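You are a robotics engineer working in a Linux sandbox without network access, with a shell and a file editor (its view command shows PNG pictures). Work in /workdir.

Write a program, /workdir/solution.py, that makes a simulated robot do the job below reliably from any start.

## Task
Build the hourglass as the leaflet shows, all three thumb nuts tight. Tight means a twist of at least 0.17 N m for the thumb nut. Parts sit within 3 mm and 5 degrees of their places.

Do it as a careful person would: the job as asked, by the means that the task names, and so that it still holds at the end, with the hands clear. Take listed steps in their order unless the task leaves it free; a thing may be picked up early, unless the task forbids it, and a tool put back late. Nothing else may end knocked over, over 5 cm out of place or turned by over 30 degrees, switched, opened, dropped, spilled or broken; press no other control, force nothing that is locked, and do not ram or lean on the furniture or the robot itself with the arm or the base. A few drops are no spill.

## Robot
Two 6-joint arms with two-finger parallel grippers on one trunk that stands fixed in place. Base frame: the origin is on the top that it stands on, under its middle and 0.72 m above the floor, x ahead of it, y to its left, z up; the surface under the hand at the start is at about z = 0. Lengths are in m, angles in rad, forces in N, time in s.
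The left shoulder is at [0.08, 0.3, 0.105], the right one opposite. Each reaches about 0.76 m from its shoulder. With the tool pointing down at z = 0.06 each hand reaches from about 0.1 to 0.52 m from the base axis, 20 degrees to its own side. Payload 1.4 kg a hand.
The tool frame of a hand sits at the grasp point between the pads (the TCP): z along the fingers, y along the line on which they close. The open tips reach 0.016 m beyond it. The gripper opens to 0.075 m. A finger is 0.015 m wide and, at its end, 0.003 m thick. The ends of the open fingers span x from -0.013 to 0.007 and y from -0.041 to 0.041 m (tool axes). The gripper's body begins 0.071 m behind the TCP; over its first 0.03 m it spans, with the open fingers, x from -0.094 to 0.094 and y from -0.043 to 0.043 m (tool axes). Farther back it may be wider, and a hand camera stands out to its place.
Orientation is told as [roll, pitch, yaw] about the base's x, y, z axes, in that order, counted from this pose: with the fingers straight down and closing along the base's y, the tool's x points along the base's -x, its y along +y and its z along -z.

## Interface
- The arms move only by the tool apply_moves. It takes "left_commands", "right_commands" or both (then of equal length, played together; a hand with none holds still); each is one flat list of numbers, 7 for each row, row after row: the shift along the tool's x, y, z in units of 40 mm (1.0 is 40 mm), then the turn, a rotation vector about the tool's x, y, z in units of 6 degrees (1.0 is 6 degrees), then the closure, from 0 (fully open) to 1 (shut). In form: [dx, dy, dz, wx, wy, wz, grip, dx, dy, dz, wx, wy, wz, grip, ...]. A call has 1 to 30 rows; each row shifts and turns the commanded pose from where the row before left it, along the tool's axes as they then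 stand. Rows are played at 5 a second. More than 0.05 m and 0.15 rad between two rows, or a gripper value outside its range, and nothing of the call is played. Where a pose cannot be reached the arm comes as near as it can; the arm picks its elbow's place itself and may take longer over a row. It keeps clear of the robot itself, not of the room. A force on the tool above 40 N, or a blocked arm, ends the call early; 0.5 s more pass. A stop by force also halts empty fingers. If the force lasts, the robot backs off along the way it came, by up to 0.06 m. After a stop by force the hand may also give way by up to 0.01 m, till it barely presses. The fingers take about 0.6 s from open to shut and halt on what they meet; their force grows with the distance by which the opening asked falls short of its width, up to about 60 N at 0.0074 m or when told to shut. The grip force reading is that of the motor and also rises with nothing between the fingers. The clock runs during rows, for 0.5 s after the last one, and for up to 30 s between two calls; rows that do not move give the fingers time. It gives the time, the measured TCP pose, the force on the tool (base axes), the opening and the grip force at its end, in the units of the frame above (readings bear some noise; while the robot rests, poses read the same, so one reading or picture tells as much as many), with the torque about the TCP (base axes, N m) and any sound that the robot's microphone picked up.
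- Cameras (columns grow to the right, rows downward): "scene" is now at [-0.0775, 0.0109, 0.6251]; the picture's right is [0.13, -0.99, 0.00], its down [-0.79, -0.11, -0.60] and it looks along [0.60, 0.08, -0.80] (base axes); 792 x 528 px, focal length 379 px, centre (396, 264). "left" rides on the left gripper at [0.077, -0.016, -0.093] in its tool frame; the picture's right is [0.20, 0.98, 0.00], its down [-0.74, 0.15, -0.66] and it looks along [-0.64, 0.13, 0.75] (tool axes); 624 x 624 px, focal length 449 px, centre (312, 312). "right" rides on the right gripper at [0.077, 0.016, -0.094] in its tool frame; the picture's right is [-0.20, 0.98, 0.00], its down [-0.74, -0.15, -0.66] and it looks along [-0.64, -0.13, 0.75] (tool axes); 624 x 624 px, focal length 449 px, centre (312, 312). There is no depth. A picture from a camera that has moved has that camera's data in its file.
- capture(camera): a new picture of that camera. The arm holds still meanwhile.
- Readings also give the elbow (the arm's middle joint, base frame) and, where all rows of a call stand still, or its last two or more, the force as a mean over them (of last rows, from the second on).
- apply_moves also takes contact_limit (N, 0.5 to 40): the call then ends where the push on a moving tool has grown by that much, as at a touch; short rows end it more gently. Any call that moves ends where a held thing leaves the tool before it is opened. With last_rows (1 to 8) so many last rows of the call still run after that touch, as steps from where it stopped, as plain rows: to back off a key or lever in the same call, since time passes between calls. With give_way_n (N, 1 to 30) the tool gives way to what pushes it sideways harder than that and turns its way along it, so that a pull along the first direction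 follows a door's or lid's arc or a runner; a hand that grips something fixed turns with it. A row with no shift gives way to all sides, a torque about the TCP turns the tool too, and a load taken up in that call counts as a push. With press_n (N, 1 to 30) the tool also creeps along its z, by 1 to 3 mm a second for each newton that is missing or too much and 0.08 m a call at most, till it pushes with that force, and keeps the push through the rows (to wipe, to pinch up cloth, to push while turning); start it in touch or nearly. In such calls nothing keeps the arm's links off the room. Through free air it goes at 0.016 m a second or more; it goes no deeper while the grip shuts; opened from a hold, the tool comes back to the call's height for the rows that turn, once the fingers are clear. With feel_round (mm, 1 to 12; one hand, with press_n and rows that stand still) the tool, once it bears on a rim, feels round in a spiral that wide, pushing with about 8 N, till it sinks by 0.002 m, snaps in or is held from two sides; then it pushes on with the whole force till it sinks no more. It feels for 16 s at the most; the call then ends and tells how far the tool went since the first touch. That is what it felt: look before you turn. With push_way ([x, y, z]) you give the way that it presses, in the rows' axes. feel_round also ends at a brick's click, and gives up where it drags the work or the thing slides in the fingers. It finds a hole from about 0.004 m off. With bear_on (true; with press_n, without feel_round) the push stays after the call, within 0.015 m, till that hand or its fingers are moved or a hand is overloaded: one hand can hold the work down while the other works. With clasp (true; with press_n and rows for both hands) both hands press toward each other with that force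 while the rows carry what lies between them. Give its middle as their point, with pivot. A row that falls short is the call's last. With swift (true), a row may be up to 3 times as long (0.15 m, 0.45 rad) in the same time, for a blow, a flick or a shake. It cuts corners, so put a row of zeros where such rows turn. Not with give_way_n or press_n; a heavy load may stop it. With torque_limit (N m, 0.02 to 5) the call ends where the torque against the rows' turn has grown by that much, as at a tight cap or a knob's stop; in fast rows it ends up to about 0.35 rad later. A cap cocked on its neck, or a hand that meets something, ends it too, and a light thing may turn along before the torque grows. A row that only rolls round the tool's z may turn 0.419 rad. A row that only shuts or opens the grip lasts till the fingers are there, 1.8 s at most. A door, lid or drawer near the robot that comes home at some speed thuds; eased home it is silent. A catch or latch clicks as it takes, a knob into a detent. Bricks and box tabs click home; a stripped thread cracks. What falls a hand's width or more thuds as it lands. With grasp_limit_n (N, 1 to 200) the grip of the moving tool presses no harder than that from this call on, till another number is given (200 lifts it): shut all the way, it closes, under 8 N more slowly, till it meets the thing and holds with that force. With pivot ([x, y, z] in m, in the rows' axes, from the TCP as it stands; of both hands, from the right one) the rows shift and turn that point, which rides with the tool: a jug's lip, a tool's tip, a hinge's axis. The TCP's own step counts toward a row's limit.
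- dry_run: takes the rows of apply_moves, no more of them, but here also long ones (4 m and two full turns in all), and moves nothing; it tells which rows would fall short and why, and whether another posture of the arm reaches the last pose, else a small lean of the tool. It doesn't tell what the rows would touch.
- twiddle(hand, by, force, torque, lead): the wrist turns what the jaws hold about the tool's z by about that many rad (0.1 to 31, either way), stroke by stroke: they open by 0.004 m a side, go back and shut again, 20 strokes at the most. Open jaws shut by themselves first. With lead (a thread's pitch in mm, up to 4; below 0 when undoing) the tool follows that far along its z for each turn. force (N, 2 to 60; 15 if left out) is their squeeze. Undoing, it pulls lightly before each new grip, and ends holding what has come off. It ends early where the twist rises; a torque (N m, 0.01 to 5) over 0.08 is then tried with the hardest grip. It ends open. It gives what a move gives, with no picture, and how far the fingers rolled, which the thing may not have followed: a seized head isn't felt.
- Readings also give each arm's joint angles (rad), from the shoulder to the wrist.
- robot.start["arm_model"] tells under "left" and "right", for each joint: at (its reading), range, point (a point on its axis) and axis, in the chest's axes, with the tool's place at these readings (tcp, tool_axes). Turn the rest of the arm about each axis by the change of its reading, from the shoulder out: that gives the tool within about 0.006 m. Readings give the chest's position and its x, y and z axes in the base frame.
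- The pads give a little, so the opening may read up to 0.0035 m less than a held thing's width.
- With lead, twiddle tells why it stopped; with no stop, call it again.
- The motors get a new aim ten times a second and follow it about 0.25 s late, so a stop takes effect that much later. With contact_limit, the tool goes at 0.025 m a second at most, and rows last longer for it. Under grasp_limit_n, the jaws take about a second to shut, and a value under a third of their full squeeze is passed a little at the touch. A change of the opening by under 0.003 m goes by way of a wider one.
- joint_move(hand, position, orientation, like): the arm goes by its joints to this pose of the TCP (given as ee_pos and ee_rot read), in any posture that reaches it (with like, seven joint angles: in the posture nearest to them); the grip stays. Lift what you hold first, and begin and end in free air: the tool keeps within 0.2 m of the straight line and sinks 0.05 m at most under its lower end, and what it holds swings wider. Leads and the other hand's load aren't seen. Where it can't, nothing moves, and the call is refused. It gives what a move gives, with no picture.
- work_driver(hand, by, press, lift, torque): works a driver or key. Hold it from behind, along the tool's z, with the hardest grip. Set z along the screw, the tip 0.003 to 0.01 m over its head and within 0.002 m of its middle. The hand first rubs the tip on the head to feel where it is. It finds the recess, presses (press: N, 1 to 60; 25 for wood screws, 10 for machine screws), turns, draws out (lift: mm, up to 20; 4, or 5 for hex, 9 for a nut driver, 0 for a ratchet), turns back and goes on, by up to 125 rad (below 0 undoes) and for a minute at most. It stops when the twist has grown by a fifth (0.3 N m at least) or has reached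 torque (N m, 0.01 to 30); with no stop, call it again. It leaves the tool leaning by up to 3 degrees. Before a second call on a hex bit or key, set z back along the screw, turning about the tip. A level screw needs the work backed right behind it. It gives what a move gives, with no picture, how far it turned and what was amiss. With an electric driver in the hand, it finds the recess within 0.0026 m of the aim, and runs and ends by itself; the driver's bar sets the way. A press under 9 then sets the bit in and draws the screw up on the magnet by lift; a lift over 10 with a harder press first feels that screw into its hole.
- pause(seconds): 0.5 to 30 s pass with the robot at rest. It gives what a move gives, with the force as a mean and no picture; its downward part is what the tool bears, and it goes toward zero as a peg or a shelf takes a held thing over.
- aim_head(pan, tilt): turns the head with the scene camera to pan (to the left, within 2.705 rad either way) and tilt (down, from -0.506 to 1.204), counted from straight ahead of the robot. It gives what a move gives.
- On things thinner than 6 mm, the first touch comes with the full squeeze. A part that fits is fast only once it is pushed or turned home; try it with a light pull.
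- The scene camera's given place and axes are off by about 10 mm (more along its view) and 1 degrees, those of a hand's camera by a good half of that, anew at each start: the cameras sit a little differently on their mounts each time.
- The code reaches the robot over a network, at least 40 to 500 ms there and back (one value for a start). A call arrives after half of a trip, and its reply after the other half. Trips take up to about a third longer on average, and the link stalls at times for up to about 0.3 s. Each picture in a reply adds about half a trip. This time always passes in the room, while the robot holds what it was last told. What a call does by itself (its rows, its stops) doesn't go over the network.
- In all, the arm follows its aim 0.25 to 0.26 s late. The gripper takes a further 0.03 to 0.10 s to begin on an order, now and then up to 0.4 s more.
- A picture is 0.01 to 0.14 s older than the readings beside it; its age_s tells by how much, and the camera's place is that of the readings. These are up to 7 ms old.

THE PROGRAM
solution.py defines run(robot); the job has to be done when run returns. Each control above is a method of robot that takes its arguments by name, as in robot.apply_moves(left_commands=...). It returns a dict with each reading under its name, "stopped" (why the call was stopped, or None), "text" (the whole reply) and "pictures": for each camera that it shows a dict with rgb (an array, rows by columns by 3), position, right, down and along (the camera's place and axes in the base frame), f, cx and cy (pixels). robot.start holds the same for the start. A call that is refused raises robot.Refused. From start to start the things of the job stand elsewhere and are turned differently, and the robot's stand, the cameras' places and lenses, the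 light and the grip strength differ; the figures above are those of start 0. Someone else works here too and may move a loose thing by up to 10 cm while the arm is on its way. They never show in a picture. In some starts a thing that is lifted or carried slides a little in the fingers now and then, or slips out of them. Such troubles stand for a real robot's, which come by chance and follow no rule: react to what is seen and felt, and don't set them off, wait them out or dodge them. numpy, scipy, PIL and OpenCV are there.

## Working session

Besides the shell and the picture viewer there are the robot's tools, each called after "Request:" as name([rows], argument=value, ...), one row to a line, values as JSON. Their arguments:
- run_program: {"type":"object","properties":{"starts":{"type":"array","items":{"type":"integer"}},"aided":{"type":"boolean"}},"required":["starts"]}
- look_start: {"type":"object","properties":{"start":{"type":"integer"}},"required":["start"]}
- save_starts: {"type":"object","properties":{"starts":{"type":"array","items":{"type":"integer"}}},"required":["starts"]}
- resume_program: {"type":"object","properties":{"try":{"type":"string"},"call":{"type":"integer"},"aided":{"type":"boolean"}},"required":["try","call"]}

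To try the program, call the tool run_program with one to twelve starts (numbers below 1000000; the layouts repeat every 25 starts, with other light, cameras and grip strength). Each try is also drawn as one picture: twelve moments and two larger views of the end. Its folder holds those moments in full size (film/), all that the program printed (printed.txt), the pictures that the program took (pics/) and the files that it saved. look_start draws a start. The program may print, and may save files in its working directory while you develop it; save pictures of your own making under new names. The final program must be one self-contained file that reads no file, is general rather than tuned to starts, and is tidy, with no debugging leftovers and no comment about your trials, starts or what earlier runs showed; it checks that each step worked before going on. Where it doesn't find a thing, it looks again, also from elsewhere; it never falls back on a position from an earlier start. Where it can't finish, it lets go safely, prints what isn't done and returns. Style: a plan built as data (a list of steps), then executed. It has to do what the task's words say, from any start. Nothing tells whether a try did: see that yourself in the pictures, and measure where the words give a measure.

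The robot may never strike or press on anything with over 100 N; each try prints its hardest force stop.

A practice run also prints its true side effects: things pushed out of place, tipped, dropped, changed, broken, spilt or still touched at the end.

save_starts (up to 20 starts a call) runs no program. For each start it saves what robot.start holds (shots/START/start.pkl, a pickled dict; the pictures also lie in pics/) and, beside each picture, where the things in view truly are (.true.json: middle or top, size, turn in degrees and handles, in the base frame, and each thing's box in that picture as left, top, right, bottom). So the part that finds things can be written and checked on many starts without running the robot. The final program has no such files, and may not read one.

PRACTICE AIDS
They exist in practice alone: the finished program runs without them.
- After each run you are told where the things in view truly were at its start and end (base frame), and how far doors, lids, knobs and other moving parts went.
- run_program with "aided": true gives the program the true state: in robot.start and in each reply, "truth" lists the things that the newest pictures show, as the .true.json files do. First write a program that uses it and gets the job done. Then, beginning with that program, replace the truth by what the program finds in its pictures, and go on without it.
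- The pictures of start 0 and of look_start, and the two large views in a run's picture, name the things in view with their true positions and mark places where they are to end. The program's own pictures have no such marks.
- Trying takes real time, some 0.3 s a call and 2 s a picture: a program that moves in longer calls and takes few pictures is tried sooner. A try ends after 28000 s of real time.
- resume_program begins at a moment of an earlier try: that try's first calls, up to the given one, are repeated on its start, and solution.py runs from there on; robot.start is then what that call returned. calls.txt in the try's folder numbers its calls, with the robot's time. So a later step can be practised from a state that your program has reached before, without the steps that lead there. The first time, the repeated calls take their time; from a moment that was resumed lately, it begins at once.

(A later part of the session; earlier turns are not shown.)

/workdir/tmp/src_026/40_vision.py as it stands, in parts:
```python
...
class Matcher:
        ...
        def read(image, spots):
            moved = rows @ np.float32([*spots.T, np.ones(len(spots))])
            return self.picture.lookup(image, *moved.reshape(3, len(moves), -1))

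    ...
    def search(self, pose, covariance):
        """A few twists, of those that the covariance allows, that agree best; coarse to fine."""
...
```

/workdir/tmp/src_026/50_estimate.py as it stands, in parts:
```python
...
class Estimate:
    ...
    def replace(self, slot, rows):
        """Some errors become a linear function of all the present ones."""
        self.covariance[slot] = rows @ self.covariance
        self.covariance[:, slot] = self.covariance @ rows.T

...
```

Request:
run_program(starts=[53,54,60,61,62,64,65,67,70,72,73,74], aided=true)

```text
start 53: the program ran to its end; ended at 2240 s after 1437 calls; force stops 0; side effects: hg nut2 is still touched; picture: runs/026_start53/film.png
truly, at the start (base frame, m): marble foot middle [0.396, 0.142, 0.092], turned -129.0 degrees; glass bulb middle [0.475, 0.387, 0.076], turned 29.0 degrees; cork ring middle [0.391, 0.322, 0.006], turned -102.0 degrees; marble top middle [0.18, -0.062, 0.006], turned -145.0 degrees; brass collar middle [0.279, 0.006, 0.013], turned -124.0 degrees; walnut column middle [0.59, 0.307, 0.067], turned -137.0 degrees; brass collar middle [0.161, 0.104, 0.013], turned -153.0 degrees; walnut column middle [0.546, 0.266, 0.067], turned -137.0 degrees; brass collar middle [0.357, -0.038, 0.013], turned -46.0 degrees; walnut column middle [0.502, 0.225, 0.067], turned -137.0 degrees; thumb nut middle [0.288, 0.215, 0.009], turned 49.0 degrees; thumb nut middle [0.239, 0.039, 0.009], turned 64.0 degrees; thumb nut middle [0.086, 0.031, 0.009], turned -148.0 degrees; parts board middle [0.573, 0.237, 0.012], turned -137.0 degrees; leaflet middle [0.573, -0.068, 0.133], turned -135.0 degrees; faux plant middle [0.704, 0.456, 0.105], turned -135.0 degrees
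truly, at the end (base frame, m): marble foot middle [0.416, 0.136, 0.092], turned -151.0 degrees; glass bulb middle [0.416, 0.135, 0.09], turned 9.0 degrees; cork ring middle [0.416, 0.135, 0.161], turned -164.0 degrees; marble top middle [0.415, 0.136, 0.167], turned -30.0 degrees; brass collar middle [0.365, 0.137, 0.031], turned -132.0 degrees; walnut column middle [0.441, 0.091, 0.102], turned -130.0 degrees; brass collar middle [0.44, 0.091, 0.031], turned 139.0 degrees; walnut column middle [0.364, 0.137, 0.102], turned -149.0 degrees; brass collar middle [0.442, 0.179, 0.031], turned -69.0 degrees; walnut column middle [0.442, 0.18, 0.102], turned 19.0 degrees; thumb nut middle [0.442, 0.18, 0.182], turned 108.0 degrees; thumb nut middle [0.365, 0.137, 0.182], turned 2.0 degrees; thumb nut middle [0.438, 0.091, 0.196], turned -32.0 degrees; leaflet middle [0.573, -0.068, 0.133], turned -135.0 degrees; parts board middle [0.572, 0.238, 0.012], turned -137.0 degrees
~^^^^^^^^^^^^^^^^^^^^^^^^^^
  File "/workdir/dev/harness.py", line 76, in g
    r=f(*a,**k); return r
  File "hg.py", line 1857, in settle
    self.play(np.clip(4 * [push] + [wanted + self.lags[0]], LOWEST, HIGHEST))
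    ~~~~~~~~~^^^^^^^^^^^^^^^^^^^^^^^^^^^^^^^^^^^^^^^^^^^^^^^^^^^^^^^^^^^^^^^^
  File "hg.py", line 1703, in play
    self.reading, self.aims = self.robot.apply_moves(**commands, **options), chunk[-1]
                              ~~~~~~~~~~~~~~~~~~~~~~^^^^^^^^^^^^^^^^^^^^^^^
  File "/workdir/dev/harness.py", line 54, in call
    if time.time()>s.until: raise TimeoutError('real time cap')
                            ^^^^^^^^^^^^^^^^^^^^^^^^^^^^^^^^^^^
TimeoutError: real time cap

step 14 calls 1437 t 2238 cpu 112 retries 2

start 54: the program ran to its end; ended at 2486 s after 1748 calls; force stops 0; side effects: hg nut0 is still touched; picture: runs/026_start54/film.png
truly, at the start (base frame, m): marble foot middle [0.375, 0.424, 0.092], turned -167.0 degrees; glass bulb middle [0.511, 0.091, 0.055], turned 20.0 degrees; cork ring middle [0.204, 0.052, 0.006], turned -137.0 degrees; cork ring middle [0.269, 0.331, 0.006], turned 61.0 degrees; marble top middle [0.113, -0.165, 0.006], turned 140.0 degrees; brass collar middle [0.28, 0.099, 0.013], turned 73.0 degrees; walnut column middle [0.441, 0.265, 0.067], turned -137.0 degrees; brass collar middle [0.218, 0.123, 0.013], turned 70.0 degrees; walnut column middle [0.398, 0.224, 0.067], turned -137.0 degrees; brass collar middle [0.092, 0.09, 0.013], turned -105.0 degrees; walnut column middle [0.354, 0.183, 0.067], turned -137.0 degrees; thumb nut middle [0.133, 0.142, 0.009], turned 1.0 degrees; thumb nut middle [0.251, 0.257, 0.009], turned -81.0 degrees; thumb nut middle [0.359, 0.056, 0.009], turned -43.0 degrees; parts board middle [0.425, 0.195, 0.012], turned -137.0 degrees; leaflet middle [0.528, -0.062, 0.133], turned -136.0 degrees
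truly, at the end (base frame, m): marble foot middle [0.375, 0.424, 0.092], turned -168.0 degrees; glass bulb middle [0.374, 0.423, 0.09], turned 84.0 degrees; cork ring middle [0.374, 0.424, 0.161], turned -11.0 degrees; marble top middle [0.374, 0.423, 0.167], turned -48.0 degrees; walnut column middle [0.386, 0.374, 0.102], turned -39.0 degrees; brass collar middle [0.385, 0.375, 0.031], turned 143.0 degrees; walnut column middle [0.326, 0.439, 0.102], turned -175.0 degrees; brass collar middle [0.326, 0.44, 0.031], turned 18.0 degrees; thumb nut middle [0.412, 0.458, 0.187], turned 162.0 degrees; thumb nut middle [0.251, 0.257, 0.009], turned -81.0 degrees; thumb nut middle [0.359, 0.056, 0.009], turned -43.0 degrees; faux plant middle [0.669, 0.492, 0.105], turned -135.0 degrees; parts board middle [0.425, 0.195, 0.012], turned -137.0 degrees; leaflet middle [0.528, -0.062, 0.133], turned -136.0 degrees; planter liner middle [0.693, 0.629, 0.033], turned -135.0 degrees
ne 76, in g
    r=f(*a,**k); return r
  File "hg.py", line 1811, in glide
    self.follow(postures, pace, free, **options)
    ~~~~~~~~~~~^^^^^^^^^^^^^^^^^^^^^^^^^^^^^^^^^
  File "hg.py", line 1768, in follow
    self.play(aims + aims[-1:], **options)
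    ~~~~~~~~~^^^^^^^^^^^^^^^^^^^^^^^^^^^^^
  File "hg.py", line 1703, in play
    self.reading, self.aims = self.robot.apply_moves(**commands, **options), chunk[-1]
                              ~~~~~~~~~~~~~~~~~~~~~~^^^^^^^^^^^^^^^^^^^^^^^
  File "/workdir/dev/harness.py", line 54, in call
    if time.time()>s.until: raise TimeoutError('real time cap')
                            ^^^^^^^^^^^^^^^^^^^^^^^^^^^^^^^^^^^
TimeoutError: real time cap

step 12 calls 1748 t 2482 cpu 153 retries 5

start 60: the program ran to its end; ended at 2417 s after 1539 calls; force stops 0; side effects: none; picture: runs/026_start60/film.png
truly, at the start (base frame, m): marble foot middle [0.386, 0.1, 0.092], turned 152.0 degrees; glass bulb middle [0.61, 0.173, 0.076], turned -81.0 degrees; cork ring middle [0.234, 0.238, 0.006], turned -50.0 degrees; cork ring middle [0.476, 0.45, 0.006], turned 105.0 degrees; marble top middle [0.315, -0.219, 0.006], turned 131.0 degrees; brass collar middle [0.423, 0.292, 0.013], turned -21.0 degrees; walnut column middle [0.543, 0.298, 0.067], turned -133.0 degrees; brass collar middle [0.188, 0.203, 0.013], turned 175.0 degrees; walnut column middle [0.502, 0.254, 0.067], turned -133.0 degrees; brass collar middle [0.206, -0.023, 0.013], turned -64.0 degrees; walnut column middle [0.462, 0.21, 0.067], turned -133.0 degrees; thumb nut middle [0.091, -0.027, 0.009], turned -112.0 degrees; thumb nut middle [0.36, -0.047, 0.009], turned -132.0 degrees; thumb nut middle [0.19, 0.07, 0.009], turned -113.0 degrees; parts board middle [0.532, 0.227, 0.012], turned -133.0 degrees; leaflet middle [0.629, -0.03, 0.133], turned -135.0 degrees
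truly, at the end (base frame, m): marble foot middle [0.386, 0.1, 0.092], turned 151.0 degrees; glass bulb middle [0.387, 0.1, 0.09], turned -161.0 degrees; cork ring middle [0.387, 0.101, 0.161], turned 2.0 degrees; cork ring middle [0.387, 0.1, 0.019], turned 136.0 degrees; marble top middle [0.387, 0.1, 0.167], turned 151.0 degrees; brass collar middle [0.361, 0.055, 0.031], turned 96.0 degrees; walnut column middle [0.362, 0.056, 0.102], turned -133.0 degrees; brass collar middle [0.36, 0.144, 0.031], turned 5.0 degrees; walnut column middle [0.36, 0.144, 0.102], turned 160.0 degrees; thumb nut middle [0.361, 0.056, 0.184], turned 43.0 degrees; thumb nut middle [0.437, 0.101, 0.182], turned -146.0 degrees; thumb nut middle [0.36, 0.144, 0.182], turned -16.0 degrees; leaflet middle [0.629, -0.03, 0.133], turned -135.0 degrees; parts board middle [0.534, 0.226, 0.012], turned -133.0 degrees; leaflet middle [-0.171, -0.551, 0.133], turned -135.0 degrees
ne 76, in g
    r=f(*a,**k); return r
  File "hg.py", line 1811, in glide
    self.follow(postures, pace, free, **options)
    ~~~~~~~~~~~^^^^^^^^^^^^^^^^^^^^^^^^^^^^^^^^^
  File "hg.py", line 1768, in follow
    self.play(aims + aims[-1:], **options)
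    ~~~~~~~~~^^^^^^^^^^^^^^^^^^^^^^^^^^^^^
  File "hg.py", line 1703, in play
    self.reading, self.aims = self.robot.apply_moves(**commands, **options), chunk[-1]
                              ~~~~~~~~~~~~~~~~~~~~~~^^^^^^^^^^^^^^^^^^^^^^^
  File "/workdir/dev/harness.py", line 54, in call
    if time.time()>s.until: raise TimeoutError('real time cap')
                            ^^^^^^^^^^^^^^^^^^^^^^^^^^^^^^^^^^^
TimeoutError: real time cap

step 14 calls 1539 t 2411 cpu 89 retries 0

start 61: the program ran to its end; ended at 1152 s after 778 calls; force stops 0; side effects: none; picture: runs/026_start61/film.png
truly, at the start (base frame, m): marble foot middle [0.449, 0.129, 0.092], turned 140.0 degrees; glass bulb middle [0.554, 0.388, 0.027], turned -69.0 degrees; cork ring middle [0.426, 0.325, 0.006], turned -139.0 degrees; cork ring middle [0.242, 0.13, 0.006], turned 61.0 degrees; marble top middle [0.344, -0.008, 0.006], turned -138.0 degrees; brass collar middle [0.505, 0.028, 0.013], turned -170.0 degrees; walnut column middle [0.589, 0.349, 0.067], turned -107.0 degrees; brass collar middle [0.235, 0.22, 0.013], turned 56.0 degrees; walnut column middle [0.572, 0.291, 0.067], turned -107.0 degrees; brass collar middle [0.139, 0.078, 0.013], turned -108.0 degrees; walnut column middle [0.554, 0.234, 0.067], turned -107.0 degrees; thumb nut middle [0.19, 0.058, 0.009], turned -49.0 degrees; thumb nut middle [0.367, 0.214, 0.009], turned 118.0 degrees; thumb nut middle [0.149, 0.006, 0.009], turned 79.0 degrees; parts board middle [0.61, 0.28, 0.012], turned -107.0 degrees; leaflet middle [0.64, -0.027, 0.133], turned -135.0 degrees
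truly, at the end (base frame, m): marble foot middle [0.463, 0.119, 0.092], turned 148.0 degrees; glass bulb middle [0.505, 0.09, 0.04], turned 110.0 degrees; cork ring middle [0.464, 0.119, 0.019], turned -90.0 degrees; cork ring middle [0.242, 0.13, 0.006], turned 61.0 degrees; marble top middle [0.344, -0.008, 0.006], turned -138.0 degrees; brass collar middle [0.505, 0.028, 0.013], turned -170.0 degrees; walnut column middle [0.589, 0.349, 0.067], turned -107.0 degrees; brass collar middle [0.235, 0.22, 0.013], turned 56.0 degrees; walnut column middle [0.572, 0.291, 0.067], turned -107.0 degrees; brass collar middle [0.139, 0.078, 0.013], turned -108.0 degrees; walnut column middle [0.554, 0.234, 0.067], turned -107.0 degrees; thumb nut middle [0.19, 0.058, 0.009], turned -49.0 degrees; thumb nut middle [0.367, 0.214, 0.009], turned 118.0 degrees; thumb nut middle [0.149, 0.006, 0.009], turned 79.0 degrees
Stopped: there is no free way for the arm. Not done: stand the bulb in the ring; put the other cork ring on the bulb; put a collar on rod 1; put a collar on rod
step 3 calls 778 t 1152 cpu 131 retries 5

start 62: the program ran to its end; ended at 2515 s after 1220 calls; force stops 0; side effects: hg nut2 is still touched; picture: runs/026_start62/film.png
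truly, at the start (base frame, m): marble foot middle [0.503, 0.159, 0.092], turned 132.0 degrees; glass bulb middle [0.63, 0.162, 0.027], turned 137.0 degrees; cork ring middle [0.394, 0.298, 0.006], turned -72.0 degrees; cork ring middle [0.446, 0.458, 0.006], turned 137.0 degrees; marble top middle [0.332, -0.057, 0.006], turned -52.0 degrees; brass collar middle [0.356, 0.348, 0.013], turned 16.0 degrees; walnut column middle [0.668, 0.388, 0.067], turned -141.0 degrees; brass collar middle [0.287, 0.172, 0.013], turned 120.0 degrees; walnut column middle [0.621, 0.351, 0.067], turned -141.0 degrees; brass collar middle [0.369, 0.224, 0.013], turned -124.0 degrees; walnut column middle [0.574, 0.314, 0.067], turned -141.0 degrees; thumb nut middle [0.33, 0.097, 0.009], turned -45.0 degrees; thumb nut middle [0.189, 0.205, 0.009], turned -9.0 degrees; thumb nut middle [0.249, 0.085, 0.009], turned 112.0 degrees; parts board middle [0.646, 0.32, 0.012], turned -141.0 degrees; leaflet middle [0.622, -0.037, 0.133], turned -135.0 degrees
truly, at the end (base frame, m): marble foot middle [0.502, 0.159, 0.092], turned 132.0 degrees; glass bulb middle [0.501, 0.16, 0.09], turned -64.0 degrees; marble top middle [0.502, 0.159, 0.167], turned 12.0 degrees; walnut column middle [0.551, 0.144, 0.102], turned -163.0 degrees; brass collar middle [0.492, 0.209, 0.031], turned 150.0 degrees; walnut column middle [0.464, 0.125, 0.102], turned -128.0 degrees; brass collar middle [0.465, 0.125, 0.031], turned -135.0 degrees; walnut column middle [0.491, 0.209, 0.102], turned 143.0 degrees; thumb nut middle [0.491, 0.209, 0.182], turned 3.0 degrees; thumb nut middle [0.189, 0.205, 0.009], turned -9.0 degrees; thumb nut middle [0.465, 0.125, 0.184], turned -76.0 degrees; leaflet middle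 [0.622, -0.037, 0.133], turned -135.0 degrees; parts board middle [0.645, 0.319, 0.012], turned -141.0 degrees
ne 76, in g
    r=f(*a,**k); return r
  File "hg.py", line 1811, in glide
    self.follow(postures, pace, free, **options)
    ~~~~~~~~~~~^^^^^^^^^^^^^^^^^^^^^^^^^^^^^^^^^
  File "hg.py", line 1768, in follow
    self.play(aims + aims[-1:], **options)
    ~~~~~~~~~^^^^^^^^^^^^^^^^^^^^^^^^^^^^^
  File "hg.py", line 1703, in play
    self.reading, self.aims = self.robot.apply_moves(**commands, **options), chunk[-1]
                              ~~~~~~~~~~~~~~~~~~~~~~^^^^^^^^^^^^^^^^^^^^^^^
  File "/workdir/dev/harness.py", line 54, in call
    if time.time()>s.until: raise TimeoutError('real time cap')
                            ^^^^^^^^^^^^^^^^^^^^^^^^^^^^^^^^^^^
TimeoutError: real time cap

step 13 calls 1220 t 2508 cpu 105 retries 0

start 64: the program ran to its end; ended at 2582 s after 1592 calls; force stops 0; side effects: hg nut1 is still touched; picture: runs/026_start64/film.png
truly, at the start (base frame, m): marble foot middle [0.308, 0.306, 0.092], turned -92.0 degrees; glass bulb middle [0.477, 0.511, 0.076], turned 115.0 degrees; cork ring middle [0.488, 0.192, 0.006], turned 23.0 degrees; cork ring middle [0.584, 0.133, 0.006], turned -45.0 degrees; marble top middle [0.367, 0.046, 0.006], turned -42.0 degrees; brass collar middle [0.221, -0.049, 0.013], turned 31.0 degrees; walnut column middle [0.697, 0.376, 0.067], turned -137.0 degrees; brass collar middle [0.281, -0.024, 0.013], turned 33.0 degrees; walnut column middle [0.653, 0.335, 0.067], turned -137.0 degrees; brass collar middle [0.119, 0.025, 0.013], turned -88.0 degrees; walnut column middle [0.609, 0.294, 0.067], turned -137.0 degrees; thumb nut middle [0.222, 0.055, 0.009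], turned -51.0 degrees; thumb nut middle [0.449, 0.146, 0.009], turned 37.0 degrees; thumb nut middle [0.275, 0.097, 0.009], turned -72.0 degrees; parts board middle [0.68, 0.306, 0.012], turned -137.0 degrees; leaflet middle [0.632, -0.024, 0.133], turned -135.0 degrees
truly, at the end (base frame, m): marble foot middle [0.308, 0.306, 0.092], turned -92.0 degrees; glass bulb middle [0.309, 0.307, 0.09], turned 124.0 degrees; cork ring middle [0.309, 0.307, 0.019], turned -167.0 degrees; cork ring middle [0.309, 0.306, 0.161], turned -5.0 degrees; marble top middle [0.308, 0.306, 0.167], turned 27.0 degrees; brass collar middle [0.359, 0.304, 0.031], turned 87.0 degrees; walnut column middle [0.281, 0.263, 0.102], turned -105.0 degrees; brass collar middle [0.281, 0.263, 0.031], turned 61.0 degrees; walnut column middle [0.285, 0.352, 0.102], turned 176.0 degrees; brass collar middle [0.285, 0.352, 0.031], turned 22.0 degrees; walnut column middle [0.359, 0.304, 0.102], turned -151.0 degrees; thumb nut middle [0.284, 0.352, 0.182], turned 67.0 degrees; thumb nut middle [0.281, 0.263, 0.182], turned -69.0 degrees; thumb nut middle [0.359, 0.304, 0.182], turned -98.0 degrees; parts board middle [0.681, 0.303, 0.012], turned -136.0 degrees
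ne 76, in g
    r=f(*a,**k); return r
  File "hg.py", line 1811, in glide
    self.follow(postures, pace, free, **options)
    ~~~~~~~~~~~^^^^^^^^^^^^^^^^^^^^^^^^^^^^^^^^^
  File "hg.py", line 1768, in follow
    self.play(aims + aims[-1:], **options)
    ~~~~~~~~~^^^^^^^^^^^^^^^^^^^^^^^^^^^^^
  File "hg.py", line 1703, in play
    self.reading, self.aims = self.robot.apply_moves(**commands, **options), chunk[-1]
                              ~~~~~~~~~~~~~~~~~~~~~~^^^^^^^^^^^^^^^^^^^^^^^
  File "/workdir/dev/harness.py", line 54, in call
    if time.time()>s.until: raise TimeoutError('real time cap')
                            ^^^^^^^^^^^^^^^^^^^^^^^^^^^^^^^^^^^
TimeoutError: real time cap

step 14 calls 1592 t 2577 cpu 92 retries 1

start 65: the program ran to its end; ended at 2410 s after 1465 calls; force stops 0; side effects: none; picture: runs/026_start65/film.png
truly, at the start (base frame, m): marble foot middle [0.466, 0.151, 0.092], turned -56.0 degrees; glass bulb middle [0.567, 0.348, 0.084], turned -31.0 degrees; cork ring middle [0.212, 0.176, 0.006], turned -16.0 degrees; cork ring middle [0.38, 0.245, 0.006], turned -110.0 degrees; marble top middle [0.349, 0.006, 0.006], turned -140.0 degrees; brass collar middle [0.309, 0.125, 0.013], turned 160.0 degrees; walnut column middle [0.55, 0.479, 0.067], turned -116.0 degrees; brass collar middle [0.215, 0.075, 0.013], turned -24.0 degrees; walnut column middle [0.524, 0.425, 0.067], turned -116.0 degrees; brass collar middle [0.353, -0.15, 0.013], turned 116.0 degrees; walnut column middle [0.497, 0.371, 0.067], turned -116.0 degrees; thumb nut middle [0.271, -0.127, 0.009], turned -172.0 degrees; thumb nut middle [0.248, 0.125, 0.009], turned 38.0 degrees; thumb nut middle [0.32, 0.183, 0.009], turned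 52.0 degrees; leaflet middle [0.589, -0.041, 0.133], turned -136.0 degrees; parts board middle [0.559, 0.408, 0.012], turned -116.0 degrees
truly, at the end (base frame, m): marble foot middle [0.465, 0.145, 0.092], turned -51.0 degrees; glass bulb middle [0.466, 0.146, 0.09], turned -67.0 degrees; cork ring middle [0.465, 0.146, 0.161], turned 83.0 degrees; cork ring middle [0.466, 0.146, 0.019], turned 9.0 degrees; marble top middle [0.464, 0.145, 0.167], turned -51.0 degrees; brass collar middle [0.474, 0.094, 0.031], turned -105.0 degrees; walnut column middle [0.473, 0.095, 0.102], turned -162.0 degrees; brass collar middle [0.505, 0.177, 0.031], turned 26.0 degrees; walnut column middle [0.418, 0.164, 0.102], turned -176.0 degrees; brass collar middle [0.417, 0.163, 0.031], turned 69.0 degrees; walnut column middle [0.505, 0.177, 0.102], turned 136.0 degrees; thumb nut middle [0.473, 0.095, 0.187], turned 41.0 degrees; thumb nut middle [0.418, 0.163, 0.182], turned 112.0 degrees; thumb nut middle [0.505, 0.177, 0.182], turned -13.0 degrees; leaflet middle [0.589, -0.041, 0.133], turned -136.0 degrees; parts board middle [0.561, 0.408, 0.012], turned -117.0 degrees
^^^^^^^^^^^^^^^^^^^^^^^^^^^
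  File "/workdir/dev/harness.py", line 76, in g
    r=f(*a,**k); return r
  File "hg.py", line 1857, in settle
    self.play(np.clip(4 * [push] + [wanted + self.lags[0]], LOWEST, HIGHEST))
    ~~~~~~~~~^^^^^^^^^^^^^^^^^^^^^^^^^^^^^^^^^^^^^^^^^^^^^^^^^^^^^^^^^^^^^^^^
  File "hg.py", line 1703, in play
    self.reading, self.aims = self.robot.apply_moves(**commands, **options), chunk[-1]
                              ~~~~~~~~~~~~~~~~~~~~~~^^^^^^^^^^^^^^^^^^^^^^^
  File "/workdir/dev/harness.py", line 54, in call
    if time.time()>s.until: raise TimeoutError('real time cap')
                            ^^^^^^^^^^^^^^^^^^^^^^^^^^^^^^^^^^^
TimeoutError: real time cap

step 14 calls 1465 t 2409 cpu 96 retries 2

start 67: the program ran to its end; ended at 2663 s after 1592 calls; force stops 0; side effects: hg nut0 is still touched; picture: runs/026_start67/film.png
truly, at the start (base frame, m): marble foot middle [0.392, 0.218, 0.092], turned 135.0 degrees; glass bulb middle [0.695, 0.166, 0.027], turned -119.0 degrees; cork ring middle [0.546, 0.461, 0.006], turned -144.0 degrees; cork ring middle [0.39, 0.389, 0.006], turned 89.0 degrees; marble top middle [0.372, 0.0, 0.006], turned -39.0 degrees; brass collar middle [0.248, 0.198, 0.013], turned 146.0 degrees; walnut column middle [0.582, 0.373, 0.067], turned -126.0 degrees; brass collar middle [0.114, -0.032, 0.013], turned -132.0 degrees; walnut column middle [0.546, 0.324, 0.067], turned -126.0 degrees; brass collar middle [0.207, -0.035, 0.013], turned -170.0 degrees; walnut column middle [0.511, 0.276, 0.067], turned -126.0 degrees; thumb nut middle [0.486, 0.081, 0.009], turned 20.0 degrees; thumb nut middle [0.288, -0.065, 0.009], turned 138.0 degrees; thumb nut middle [0.322, 0.13, 0.009], turned -55.0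 degrees; leaflet middle [0.601, -0.053, 0.133], turned -132.0 degrees
truly, at the end (base frame, m): marble foot middle [0.392, 0.22, 0.092], turned 136.0 degrees; glass bulb middle [0.394, 0.219, 0.09], turned -116.0 degrees; cork ring middle [0.393, 0.219, 0.019], turned -118.0 degrees; marble top middle [0.392, 0.22, 0.167], turned 16.0 degrees; brass collar middle [0.357, 0.183, 0.031], turned -110.0 degrees; walnut column middle [0.441, 0.207, 0.102], turned 157.0 degrees; brass collar middle [0.441, 0.207, 0.031], turned -35.0 degrees; walnut column middle [0.356, 0.183, 0.102], turned -94.0 degrees; brass collar middle [0.378, 0.269, 0.031], turned -112.0 degrees; walnut column middle [0.378, 0.269, 0.102], turned -141.0 degrees; thumb nut middle [0.357, 0.183, 0.184], turned 149.0 degrees; thumb nut middle [0.378, 0.269, 0.182], turned -177.0 degrees; thumb nut middle [0.322, 0.13, 0.009], turned -55.0 degrees; parts board middle [0.578, 0.3, 0.012], turned -126.0 degrees; leaflet middle [0.597, -0.053, 0.133], turned -131.0 degrees
^
  File "hg.py", line 2949, in holds
    mover.shut(force)
    ~~~~~~~~~~^^^^^^^
  File "/workdir/dev/harness.py", line 76, in g
    r=f(*a,**k); return r
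  File "hg.py", line 1873, in shut
    self.play([self.aims] * 2, grasp_limit_n=force)
    ~~~~~~~~~^^^^^^^^^^^^^^^^^^^^^^^^^^^^^^^^^^^^^^
  File "hg.py", line 1703, in play
    self.reading, self.aims = self.robot.apply_moves(**commands, **options), chunk[-1]
                              ~~~~~~~~~~~~~~~~~~~~~~^^^^^^^^^^^^^^^^^^^^^^^
  File "/workdir/dev/harness.py", line 54, in call
    if time.time()>s.until: raise TimeoutError('real time cap')
                            ^^^^^^^^^^^^^^^^^^^^^^^^^^^^^^^^^^^
TimeoutError: real time cap

step 13 calls 1592 t 2661 cpu 129 retries 9

start 70: the program ran to its end; ended at 1146 s after 706 calls; force stops 0; side effects: none; picture: runs/026_start70/film.png
truly, at the start (base frame, m): marble foot middle [0.356, 0.209, 0.092], turned -131.0 degrees; glass bulb middle [0.696, 0.285, 0.076], turned -144.0 degrees; cork ring middle [0.537, 0.17, 0.006], turned -132.0 degrees; cork ring middle [0.311, 0.327, 0.006], turned -109.0 degrees; marble top middle [0.286, -0.039, 0.006], turned -135.0 degrees; brass collar middle [0.21, 0.037, 0.013], turned 55.0 degrees; walnut column middle [0.594, 0.381, 0.067], turned -129.0 degrees; brass collar middle [0.441, 0.088, 0.013], turned -136.0 degrees; walnut column middle [0.556, 0.334, 0.067], turned -129.0 degrees; brass collar middle [0.194, 0.233, 0.013], turned -47.0 degrees; walnut column middle [0.519, 0.287, 0.067], turned -129.0 degrees; thumb nut middle [0.18, -0.122, 0.009], turned -153.0 degrees; thumb nut middle [0.341, 0.064, 0.009], turned 91.0 degrees; thumb nut middle [0.281, 0.139, 0.009], turned -145.0 degrees; parts board middle [0.587, 0.309, 0.012], turned -129.0 degrees; leaflet middle [0.561, -0.024, 0.133], turned -135.0 degrees
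truly, at the end (base frame, m): marble foot middle [0.356, 0.209, 0.092], turned -131.0 degrees; glass bulb middle [0.356, 0.207, 0.09], turned 148.0 degrees; cork ring middle [0.356, 0.208, 0.161], turned -153.0 degrees; marble top middle [0.357, 0.209, 0.167], turned -131.0 degrees; brass collar middle [0.308, 0.192, 0.031], turned 85.0 degrees; walnut column middle [0.365, 0.259, 0.102], turned -144.0 degrees; brass collar middle [0.366, 0.258, 0.031], turned -166.0 degrees; walnut column middle [0.395, 0.175, 0.102], turned 174.0 degrees; brass collar middle [0.395, 0.175, 0.031], turned -94.0 degrees; walnut column middle [0.308, 0.192, 0.102], turned -154.0 degrees; thumb nut middle [0.18, -0.122, 0.009], turned -153.0 degrees; thumb nut middle [0.341, 0.064, 0.009], turned 91.0 degrees; thumb nut middle [0.281, 0.139, 0.009], turned -145.0 degrees; leaflet middle [0.561, -0.024, 0.133], turned -135.0 degrees
Stopped: the left arm was stopped: stopped in row 8 (left hand): the held thing left the tool; the commanded pose is now the measured one. Not done: put the mar
step 11 calls 706 t 1146 cpu 64 retries 5

start 72: the program ran to its end; ended at 2452 s after 1464 calls; force stops 0; side effects: hg nut1 is still touched; picture: runs/026_start72/film.png
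truly, at the start (base frame, m): marble foot middle [0.172, -0.48, 0.092], turned 39.0 degrees; glass bulb middle [0.35, -0.199, 0.084], turned -17.0 degrees; cork ring middle [0.434, -0.213, 0.006], turned 171.0 degrees; cork ring middle [0.439, -0.324, 0.006], turned 113.0 degrees; marble top middle [0.43, -0.525, 0.006], turned -90.0 degrees; brass collar middle [0.429, -0.637, 0.013], turned 107.0 degrees; walnut column middle [0.236, -0.068, 0.067], turned -82.0 degrees; brass collar middle [0.359, -0.281, 0.013], turned 117.0 degrees; walnut column middle [0.244, -0.127, 0.067], turned -82.0 degrees; brass collar middle [0.446, -0.403, 0.013], turned -96.0 degrees; walnut column middle [0.253, -0.186, 0.067], turned -82.0 degrees; thumb nut middle [0.248, -0.331, 0.009], turned -79.0 degrees; thumb nut middle [0.327, -0.572, 0.009], turned 162.0 degrees; thumb nut middle [0.321, -0.493, 0.009], turned 140.0 degrees; faux plant middle [0.325, 0.171, 0.105], turned -90.0 degrees; planter liner middle [0.245, 0.285, 0.033], turned -90.0 degrees
truly, at the end (base frame, m): marble foot middle [0.165, -0.476, 0.092], turned 29.0 degrees; glass bulb middle [0.166, -0.477, 0.09], turned -106.0 degrees; cork ring middle [0.166, -0.476, 0.019], turned 103.0 degrees; cork ring middle [0.166, -0.477, 0.161], turned 8.0 degrees; marble top middle [0.166, -0.476, 0.167], turned -91.0 degrees; brass collar middle [0.14, -0.432, 0.031], turned 74.0 degrees; walnut column middle [0.139, -0.52, 0.102], turned -137.0 degrees; brass collar middle [0.216, -0.477, 0.031], turned 49.0 degrees; walnut column middle [0.14, -0.431, 0.102], turned 99.0 degrees; brass collar middle [0.14, -0.52, 0.031], turned -177.0 degrees; walnut column middle [0.216, -0.477, 0.102], turned 111.0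 degrees; thumb nut middle [0.139, -0.52, 0.185], turned 52.0 degrees; thumb nut middle [0.216, -0.477, 0.182], turned 145.0 degrees
ne 76, in g
    r=f(*a,**k); return r
  File "hg.py", line 1811, in glide
    self.follow(postures, pace, free, **options)
    ~~~~~~~~~~~^^^^^^^^^^^^^^^^^^^^^^^^^^^^^^^^^
  File "hg.py", line 1768, in follow
    self.play(aims + aims[-1:], **options)
    ~~~~~~~~~^^^^^^^^^^^^^^^^^^^^^^^^^^^^^
  File "hg.py", line 1703, in play
    self.reading, self.aims = self.robot.apply_moves(**commands, **options), chunk[-1]
                              ~~~~~~~~~~~~~~~~~~~~~~^^^^^^^^^^^^^^^^^^^^^^^
  File "/workdir/dev/harness.py", line 54, in call
    if time.time()>s.until: raise TimeoutError('real time cap')
                            ^^^^^^^^^^^^^^^^^^^^^^^^^^^^^^^^^^^
TimeoutError: real time cap

step 14 calls 1464 t 2446 cpu 95 retries 0

start 73: the program ran to its end; ended at 2310 s after 1402 calls; force stops 0; side effects: hg nut1 is still touched; picture: runs/026_start73/film.png
truly, at the start (base frame, m): marble foot middle [0.466, 0.167, 0.092], turned 58.0 degrees; glass bulb middle [0.626, 0.161, 0.027], turned -39.0 degrees; cork ring middle [0.399, 0.275, 0.006], turned 63.0 degrees; cork ring middle [0.282, 0.271, 0.006], turned 1.0 degrees; marble top middle [0.352, -0.033, 0.006], turned -134.0 degrees; brass collar middle [0.299, 0.172, 0.013], turned -126.0 degrees; walnut column middle [0.679, 0.371, 0.067], turned -159.0 degrees; brass collar middle [0.334, 0.203, 0.013], turned -40.0 degrees; walnut column middle [0.623, 0.35, 0.067], turned -159.0 degrees; brass collar middle [0.299, 0.079, 0.013], turned 154.0 degrees; walnut column middle [0.567, 0.328, 0.067], turned -159.0 degrees; thumb nut middle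 [0.176, 0.044, 0.009], turned -67.0 degrees; thumb nut middle [0.166, -0.067, 0.009], turned -60.0 degrees; thumb nut middle [0.56, 0.093, 0.009], turned -125.0 degrees; parts board middle [0.638, 0.312, 0.012], turned -159.0 degrees; leaflet middle [0.605, -0.063, 0.133], turned -136.0 degrees
truly, at the end (base frame, m): marble foot middle [0.473, 0.174, 0.092], turned 48.0 degrees; glass bulb middle [0.473, 0.174, 0.09], turned 43.0 degrees; cork ring middle [0.473, 0.174, 0.161], turned 82.0 degrees; cork ring middle [0.473, 0.174, 0.019], turned -32.0 degrees; marble top middle [0.473, 0.174, 0.167], turned -72.0 degrees; brass collar middle [0.463, 0.125, 0.031], turned -89.0 degrees; walnut column middle [0.463, 0.124, 0.102], turned -96.0 degrees; brass collar middle [0.435, 0.208, 0.031], turned -146.0 degrees; walnut column middle [0.435, 0.208, 0.102], turned 148.0 degrees; brass collar middle [0.521, 0.19, 0.031], turned -107.0 degrees; walnut column middle [0.522, 0.19, 0.102], turned -158.0 degrees; thumb nut middle [0.521, 0.19, 0.182], turned 33.0 degrees; thumb nut middle [0.435, 0.208, 0.185], turned -59.0 degrees; thumb nut middle [0.56, 0.093, 0.009], turned -125.0 degrees; parts board middle [0.638, 0.315, 0.012], turned -159.0 degrees; leaflet middle [0.605, -0.063, 0.133], turned -136.0 degrees
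ne 76, in g
    r=f(*a,**k); return r
  File "hg.py", line 1811, in glide
    self.follow(postures, pace, free, **options)
    ~~~~~~~~~~~^^^^^^^^^^^^^^^^^^^^^^^^^^^^^^^^^
  File "hg.py", line 1768, in follow
    self.play(aims + aims[-1:], **options)
    ~~~~~~~~~^^^^^^^^^^^^^^^^^^^^^^^^^^^^^
  File "hg.py", line 1703, in play
    self.reading, self.aims = self.robot.apply_moves(**commands, **options), chunk[-1]
                              ~~~~~~~~~~~~~~~~~~~~~~^^^^^^^^^^^^^^^^^^^^^^^
  File "/workdir/dev/harness.py", line 54, in call
    if time.time()>s.until: raise TimeoutError('real time cap')
                            ^^^^^^^^^^^^^^^^^^^^^^^^^^^^^^^^^^^
TimeoutError: real time cap

step 13 calls 1402 t 2302 cpu 117 retries 0

start 74: the program ran to its end; ended at 2405 s after 1375 calls; force stops 0; side effects: hg nut1 is still touched; picture: runs/026_start74/film.png
truly, at the start (base frame, m): marble foot middle [0.371, 0.014, 0.092], turned 42.0 degrees; glass bulb middle [0.384, 0.296, 0.076], turned 108.0 degrees; cork ring middle [0.51, 0.388, 0.006], turned -51.0 degrees; cork ring middle [0.268, 0.252, 0.006], turned 52.0 degrees; marble top middle [0.127, -0.141, 0.006], turned -105.0 degrees; brass collar middle [0.39, 0.148, 0.013], turned -97.0 degrees; walnut column middle [0.593, 0.298, 0.067], turned -131.0 degrees; brass collar middle [0.26, -0.016, 0.013], turned -71.0 degrees; walnut column middle [0.554, 0.253, 0.067], turned -131.0 degrees; brass collar middle [0.225, 0.074, 0.013], turned 106.0 degrees; walnut column middle [0.514, 0.207, 0.067], turned -131.0 degrees; thumb nut middle [0.451, 0.133, 0.009], turned 10.0 degrees; thumb nut middle [0.3, 0.104, 0.009], turned 63.0 degrees; thumb nut middle [0.333, -0.197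, 0.009], turned 11.0 degrees; parts board middle [0.584, 0.226, 0.012], turned -131.0 degrees; leaflet middle [0.569, -0.068, 0.133], turned -138.0 degrees
truly, at the end (base frame, m): marble foot middle [0.392, 0.02, 0.092], turned 35.0 degrees; glass bulb middle [0.392, 0.018, 0.09], turned 46.0 degrees; cork ring middle [0.392, 0.019, 0.161], turned -81.0 degrees; marble top middle [0.392, 0.02, 0.167], turned 154.0 degrees; brass collar middle [0.362, 0.062, 0.031], turned -92.0 degrees; walnut column middle [0.37, -0.026, 0.102], turned -125.0 degrees; walnut column middle [0.363, 0.062, 0.102], turned 147.0 degrees; brass collar middle [0.371, -0.026, 0.031], turned 65.0 degrees; walnut column middle [0.442, 0.024, 0.102], turned 130.0 degrees; thumb nut middle [0.451, 0.133, 0.009], turned 10.0 degrees; thumb nut middle [0.44, 0.023, 0.199], turned 92.0 degrees; thumb nut middle [0.443, 0.024, 0.182], turned 4.0 degrees; leaflet middle [0.569, -0.068, 0.133], turned -138.0 degrees; parts board middle [0.581, 0.227, 0.012], turned -130.0 degrees
~^^^^^^^^^^^^^^^^^^^^^^^^^^
  File "/workdir/dev/harness.py", line 76, in g
    r=f(*a,**k); return r
  File "hg.py", line 1857, in settle
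    self.play(np.clip(4 * [push] + [wanted + self.lags[0]], LOWEST, HIGHEST))
    ~~~~~~~~~^^^^^^^^^^^^^^^^^^^^^^^^^^^^^^^^^^^^^^^^^^^^^^^^^^^^^^^^^^^^^^^^
  File "hg.py", line 1703, in play
    self.reading, self.aims = self.robot.apply_moves(**commands, **options), chunk[-1]
                              ~~~~~~~~~~~~~~~~~~~~~~^^^^^^^^^^^^^^^^^^^^^^^
  File "/workdir/dev/harness.py", line 54, in call
    if time.time()>s.until: raise TimeoutError('real time cap')
                            ^^^^^^^^^^^^^^^^^^^^^^^^^^^^^^^^^^^
TimeoutError: real time cap

step 12 calls 1375 t 2403 cpu 96 retries 3
```

```bash
cd /workdir; cat > dev/steps.py <<'E'
import sys,glob,re
import numpy as np
for d in sorted(glob.glob('/workdir/runs/%s_start*'%sys.argv[1]),key=lambda d:int(d.split('start')[1])):
    L=open(d+'/trace.txt').read().split('\n'); T={}; last=None; end=0
    for l in L:
        m=re.match(r'\s*(\d+)\s+([\d.]+) ',l)
        if not m: continue
        t=float(m[2]); 
        if last is not None: T[last]=T.get(last,0)+t-end
        end=t
        s=re.search(r'=== step (\d+)',l)
        if s: last=int(s[1])
    print(d.split('start')[1].rjust(3),' '.join('%4.0f'%T.get(k,0) for k in range(18)))
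    if len(sys.argv)>2:
        st=0
        for l in L:
            s=re.search(r'=== step (\d+)',l)
            if s: st=int(s[1])
            if 'PRINT' in l or 'thud' in l: print('      ',st,re.sub(r'\s+',' ',l).replace('; trying again','')[:135])
E
python3 dev/steps.py 026 1
```

```text
 53    9   86   77   67   39  111   60   53   63   89   69   85  573  541  317    0    0    0
       7  349 491.9 TEXT heard: thud
       13  897 1391.7 PRINT the thumb nut was not where it had been seen
       14 1402 2190.7 PRINT the thumb nut doesn't go on
 54    9   89  113  165   56  179  106   74  728   66  583  186  127    0    0    0    0    0
       2  73 144.7 PRINT the foot is not where it had been seen
       6  386 620.7 PRINT the brass collar lies otherwise than it seemed
       8  828 1212.2 PRINT the walnut column doesn't go on
       10 1364 1944.4 PRINT the walnut column doesn't go on
       12 1672 2368.0 PRINT the thumb nut lies otherwise than it seemed
 60    8   76   83  197   62   52   74  122  121  108   71  110  587  428  312    0    0    0
       5  323 470.1 TEXT heard: thud
 61    8   88   91  965    0    0    0    0    0    0    0    0    0    0    0    0    0    0
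       3  760 1100.8 PRINT the glass bulb has not stayed in its place
       3  767 1124.5 PRINT no glass bulb can be taken as it lies
       3  774 1143.1 PRINT there is no free way for the arm
       3  775 1144.8 PRINT there is no free way for the arm
       3  776 1147.6 PRINT there is no free way for the arm
       3  776 1147.6 PRINT Stopped: there is no free way for the arm. Not done: stand the bulb in the ring; put the other cork ring on the bulb;
 62   10  124  112  166  101   74   87  141  127  145  124  207  653  437    0    0    0    0
       7  406 803.2 TEXT heard: thud
       10  613 1199.2 TEXT heard: thud
 64    8   90  260  111  110  134   77  146  122   93  137   97  405  445  341    0    0    0
       4  289 492.7 PRINT the cork ring was not where it had been seen
       5  437 703.2 TEXT heard: thud
 65    9   63   80  226   74   75  113  106   92   93   69  113  618  503  173    0    0    0
       3  117 180.9 PRINT the left arm was stopped: stopped in row 10 (left hand): the held thing left the tool; the commanded pose is now the m
       5  344 516.1 TEXT heard: thud
       6  370 553.1 PRINT the left arm was stopped: stopped in row 10 (left hand): the held thing left the tool; the commanded pose is now the m
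 67    9   98  248  340   69  114   96  100   79  101  280  118  737  272    0    0    0    0
       3  203 390.9 PRINT there is no free way for the arm
       3  205 395.4 PRINT there is no free way for the arm
       3  206 398.7 PRINT there is no free way for the arm
       3  207 402.0 PRINT there is no free way for the arm
       3  208 405.0 PRINT there is no free way for the arm
       5  482 796.3 TEXT heard: thud
       5  483 797.1 PRINT the left arm was stopped: stopped in row 15 (left hand): the held thing left the tool; the commanded pose is now the m
       7  623 1002.6 PRINT the left arm was stopped: stopped in row 8 (left hand): the held thing left the tool; the commanded pose is now the m
       7  665 1062.4 TEXT heard: thud
       10  808 1285.2 TEXT heard: thud, thud
       10  809 1286.0 PRINT the left arm was stopped: stopped in row 16 (left hand): the held thing left the tool; the commanded pose is now the 
       12 1389 2278.7 PRINT the thumb nut doesn't come to a stop
 70    9   72   99  107   60   52   68  100   86  122  125  245    0    0    0    0    0    0
       5  235 396.4 TEXT heard: thud
       11  641 1034.3 PRINT the marble top doesn't sit right
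       11  651 1051.2 PRINT no marble top can be taken as it lies
       11  660 1065.7 PRINT no marble top can be taken as it lies
       11  670 1081.0 PRINT no marble top can be taken as it lies
       11  679 1095.3 PRINT no marble top can be taken as it lies
       11  696 1119.1 PRINT Stopped: the left arm was stopped: stopped in row 8 (left hand): the held thing left the tool; the commanded pose is 
 72    9  124   87  107   62   64  102   66   90  191   98  110  416  643  278    0    0    0
       5  277 443.4 TEXT heard: thud
       7  391 611.1 TEXT heard: thud
 73    9   99   89  132   65   88   85   91   96   80  284  113  785  285    0    0    0    0
       5  299 472.6 TEXT heard: thud
       7  424 657.1 TEXT heard: thud
 74    9   62  102  163   75  116  110  143   70   98   73  127 1254    0    0    0    0    0
       5  320 517.6 TEXT heard: thud
       12 1143 2000.7 PRINT the thumb nut doesn't come to a stop
       12 1285 2246.5 PRINT the fingers did not close on the thumb nut
       12 1321 2318.9 PRINT the fingers did not close on the thumb nut
```

```bash
cd /workdir; cat dev/t.sh; n=$(grep -n "=== step 13" runs/026_start60/trace.txt | head -1 | cut -d: -f1); sed -n "$((n+45)),$((n+100))p" runs/026_start60/trace.txt | cut -c1-150; for s in 53 60 62 64 65 67 72 73 74; do echo $s $(grep "choose_stroke" runs/026_start$s/trace.txt | wc -l) strokes $(grep -c " stroke " runs/026_start$s/trace.txt); grep " stroke " runs/026_start$s/trace.txt | awk '{printf "%.1f ",$4*1000}' | cut -c1-420; echo; done
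```

```text
#!/bin/bash
# t.sh run from to [grep]
awk -v a=$2 -v b=$3 '$1>=a && $1<=b' /workdir/runs/$1/trace.txt | grep -E "${4:-.}" | sed -E 's/ cpu [0-9.]+//; s/-> None//; s/arr\(6, 6\)//; s/  +/ /g; s/^ ?([0-9]+) [0-9.]+ /\1 /' | cut -c1-${W:-150}
1146 1732.3  glide arr(11, 4, 4) 0.042 -> None calls 2 cpu 0.0
1147 1732.3  look left cpu 0.1 top(-2,4,-0) nut(-2,4,1)
1148 1733.5  glide P[354.1 145.3 199.9] 0.007 -> None calls 1 cpu 0.0
1149 1735.2  settle P[354.1 145.3 199.9] [0.358 0.148 0.189] arr(6, 6) -> True calls 1 cpu 0.0
1150 1737.3  shut 20 -> None calls 1 cpu 0.0 gap 23.6
1154 1744.9  glide arr(26, 4, 4) 0.022 -> None calls 4 cpu 0.0
1154 1744.9  stroke 0.1801 0.04 0.0236
1155 1745.9  open_to 0.04 -> None calls 1 cpu 0.0
1156 1746.7  restart  -> None calls 1 cpu 0.0
1158 1753.0  glide arr(11, 4, 4) 0.042 -> None calls 2 cpu 0.0
1159 1753.0  look left cpu 0.1 top(-2,4,-0) nut(-2,4,1)
1161 1754.8  glide P[353.9 145.3 199.8] 0.007 -> None calls 2 cpu 0.0
1163 1758.0  settle P[353.9 145.3 199.8] [0.358 0.148 0.189] arr(6, 6) -> True calls 2 cpu 0.0
1164 1760.0  shut 20 -> None calls 1 cpu 0.0 gap 24.0
1168 1768.3  glide arr(26, 4, 4) 0.022 -> None calls 4 cpu 0.0
1168 1768.3  stroke 0.18 0.05 0.024
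1169 1769.3  open_to 0.04 -> None calls 1 cpu 0.0
1171 1775.6  glide arr(11, 4, 4) 0.042 -> None calls 2 cpu 0.0
1172 1775.6  look left cpu 0.1 top(-2,4,-0) nut(-2,4,1)
1173 1777.1  glide P[353.8 145.5 199.5] 0.007 -> None calls 1 cpu 0.0
1176 1781.9  settle P[353.8 145.5 199.5] [0.358 0.148 0.188] arr(6, 6) -> True calls 3 cpu 0.0
1177 1783.9  shut 20 -> None calls 1 cpu 0.0 gap 24.3
1181 1791.7  glide arr(26, 4, 4) 0.022 -> None calls 4 cpu 0.0
1181 1791.7  stroke 0.1797 0.01 0.0242
1182 1792.7  open_to 0.04 -> None calls 1 cpu 0.0
1184 1798.9  glide arr(11, 4, 4) 0.042 -> None calls 2 cpu 0.0
1185 1798.9  look left cpu 0.1 top(-2,4,-0) nut(-3,3,1)
1186 1800.2  glide P[353.6 144.8 199. ] 0.007 -> None calls 1 cpu 0.0
1189 1805.1  settle P[353.6 144.8 199. ] [0.357 0.147 0.188] arr(6, 6) -> True calls 3 cpu 0.0
1190 1807.3  shut 20 -> None calls 1 cpu 0.0 gap 23.7
1194 1814.8  glide arr(26, 4, 4) 0.022 -> None calls 4 cpu 0.0
1194 1814.8  stroke 0.1792 0.06 0.0238
1195 1815.8  open_to 0.04 -> None calls 1 cpu 0.0
1197 1822.1  glide arr(11, 4, 4) 0.042 -> None calls 2 cpu 0.0
1198 1822.1  look left cpu 0.1 top(-2,3,-0) nut(-2,3,2)
1199 1823.4  glide P[353.7 144.2 198.8] 0.007 -> None calls 1 cpu 0.0
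1199 1823.4  settle P[353.7 144.2 198.8] [0.358 0.147 0.188] arr(6, 6) -> True calls 0 cpu 0.0
1200 1825.4  shut 20 -> None calls 1 cpu 0.0 gap 24.3
1204 1834.1  glide arr(26, 4, 4) 0.022 -> None calls 4 cpu 0.0
1204 1834.1  stroke 0.1789 0.03 0.0243
1205 1835.1  open_to 0.04 -> None calls 1 cpu 0.0
1206 1835.9  restart  -> None calls 1 cpu 0.0
1208 1842.2  glide arr(11, 4, 4) 0.042 -> None calls 2 cpu 0.0
1209 1842.2  look left cpu 0.1 top(-2,3,-0) nut(-2,2,1)
1210 1843.7  glide P[353.7 143.8 198.5] 0.007 -> None calls 1 cpu 0.0
1210 1843.7  settle P[353.7 143.8 198.5] [0.358 0.146 0.187] arr(6, 6) -> True calls 0 cpu 0.0
1211 1846.1  shut 20 -> None calls 1 cpu 0.0 gap 23.6
1215 1854.0  glide arr(26, 4, 4) 0.022 -> None calls 4 cpu 0.0
1215 1854.0  stroke 0.1787 0.05 0.0236
1216 1855.0  open_to 0.04 -> None calls 1 cpu 0.0
1218 1861.4  glide arr(11, 4, 4) 0.042 -> None calls 2 cpu 0.0
1219 1861.4  look left cpu 0.1 top(-2,3,-0) nut(-3,2,1)
1220 1862.9  glide P[353.7 143.6 198.1] 0.007 -> None calls 1 cpu 0.0
1222 1866.1  settle P[353.7 143.6 198.1] [0.357 0.146 0.187] arr(6, 6) -> True calls 2 cpu 0.0
1223 1868.1  shut 20 -> None calls 1 cpu 0.0 gap 24.5
1227 1875.7  glide arr(26, 4, 4) 0.022 -> None calls 4 cpu 0.0
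53 2 strokes 39
180.1 179.8 179.5 179.1 178.8 178.5 178.3 177.8 177.5 177.2 176.9 176.3 176.0 175.7 175.5 175.1 174.7 174.4 174.1 173.9 173.8 180.0 179.7 179.4 179.1 178.6 178.3 178.0 177.5 177.3 177.0 176.4 176.0 175.7 174.3 173.6 174.2 174.1 173.9 

60 3 strokes 47
179.5 179.2 178.9 178.7 178.3 178.0 177.7 177.3 176.9 176.7 176.3 175.9 175.6 175.2 174.9 174.4 173.5 173.8 180.1 180.0 179.7 179.2 178.9 178.7 178.3 177.9 177.6 177.3 177.0 176.6 176.1 175.6 175.2 174.9 174.5 179.9 179.7 179.3 179.0 178.7 178.4 178.1 177.7 177.3 177.0 176.7 176.4 

62 2 strokes 29
179.5 179.1 178.8 178.5 178.2 177.9 177.7 177.4 176.9 176.9 176.6 176.1 175.8 173.8 172.9 174.2 173.5 173.2 179.5 179.3 178.8 178.6 178.3 177.9 177.7 177.4 177.1 176.8 176.5 

64 3 strokes 55
179.7 179.5 179.2 178.8 178.5 178.1 177.8 177.4 177.1 176.8 176.3 176.0 175.6 175.3 174.9 174.6 174.2 180.2 180.0 179.7 179.5 179.1 178.9 178.6 178.3 178.1 177.8 177.5 177.2 177.0 176.7 176.3 176.1 175.8 175.5 175.3 174.9 174.7 180.3 180.0 179.7 179.5 179.2 178.9 178.6 178.3 178.0 177.7 177.4 177.1 176.6 176.4 176.1 175.7 175.5 

65 3 strokes 43
179.6 179.3 179.0 178.7 178.5 178.1 177.7 177.3 177.1 176.7 176.6 176.3 175.7 175.6 174.6 174.1 173.9 173.6 173.4 179.9 179.7 179.4 179.0 178.8 178.5 178.2 177.9 177.6 177.2 176.9 176.7 176.3 176.0 175.8 175.5 175.2 174.9 174.6 174.5 174.5 174.5 180.0 179.7 

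67 3 strokes 44
180.3 180.2 180.0 179.6 179.6 179.0 179.0 178.5 178.0 177.9 177.7 177.5 177.1 176.8 176.5 176.2 175.9 175.6 175.2 175.0 174.8 174.7 174.7 174.6 174.8 174.7 174.7 174.7 174.7 173.7 174.1 174.1 174.2 180.1 179.9 179.5 179.3 178.9 178.6 178.3 178.0 177.6 177.3 177.0 

72 3 strokes 69
180.2 180.1 179.9 179.6 179.3 179.1 178.8 178.5 178.2 178.0 177.6 177.4 177.1 176.8 176.4 176.1 175.8 175.6 175.2 174.9 174.7 180.5 180.4 180.2 180.0 179.9 179.7 179.4 179.3 179.0 178.8 178.6 178.4 178.2 178.0 177.8 177.6 177.4 177.2 177.1 176.9 176.6 176.4 176.2 176.1 175.9 175.7 175.4 175.3 175.0 174.9 174.7 174.5 174.5 174.6 174.5 174.7 174.7 174.8 180.8 180.6 180.4 180.1 179.9 179.5 179.2 179.0 178.6 178.4 

73 2 strokes 30
180.4 180.0 179.7 179.4 179.1 178.7 178.5 178.1 177.7 177.3 177.0 176.7 176.4 176.0 175.6 175.3 174.9 174.6 174.3 174.2 174.1 180.1 179.8 179.4 179.2 178.8 178.5 178.2 177.9 177.5 

74 3 strokes 40
180.3 180.0 179.9 179.7 179.6 179.3 179.0 178.7 178.5 178.2 178.0 177.6 177.4 177.1 176.8 176.6 176.3 176.0 174.8 175.2 175.1 175.1 175.2 175.2 175.2 175.3 175.3 175.4 175.5 176.4 176.4 175.8 176.1 175.2 175.6 175.9 175.3 175.2 175.2 176.7 
```

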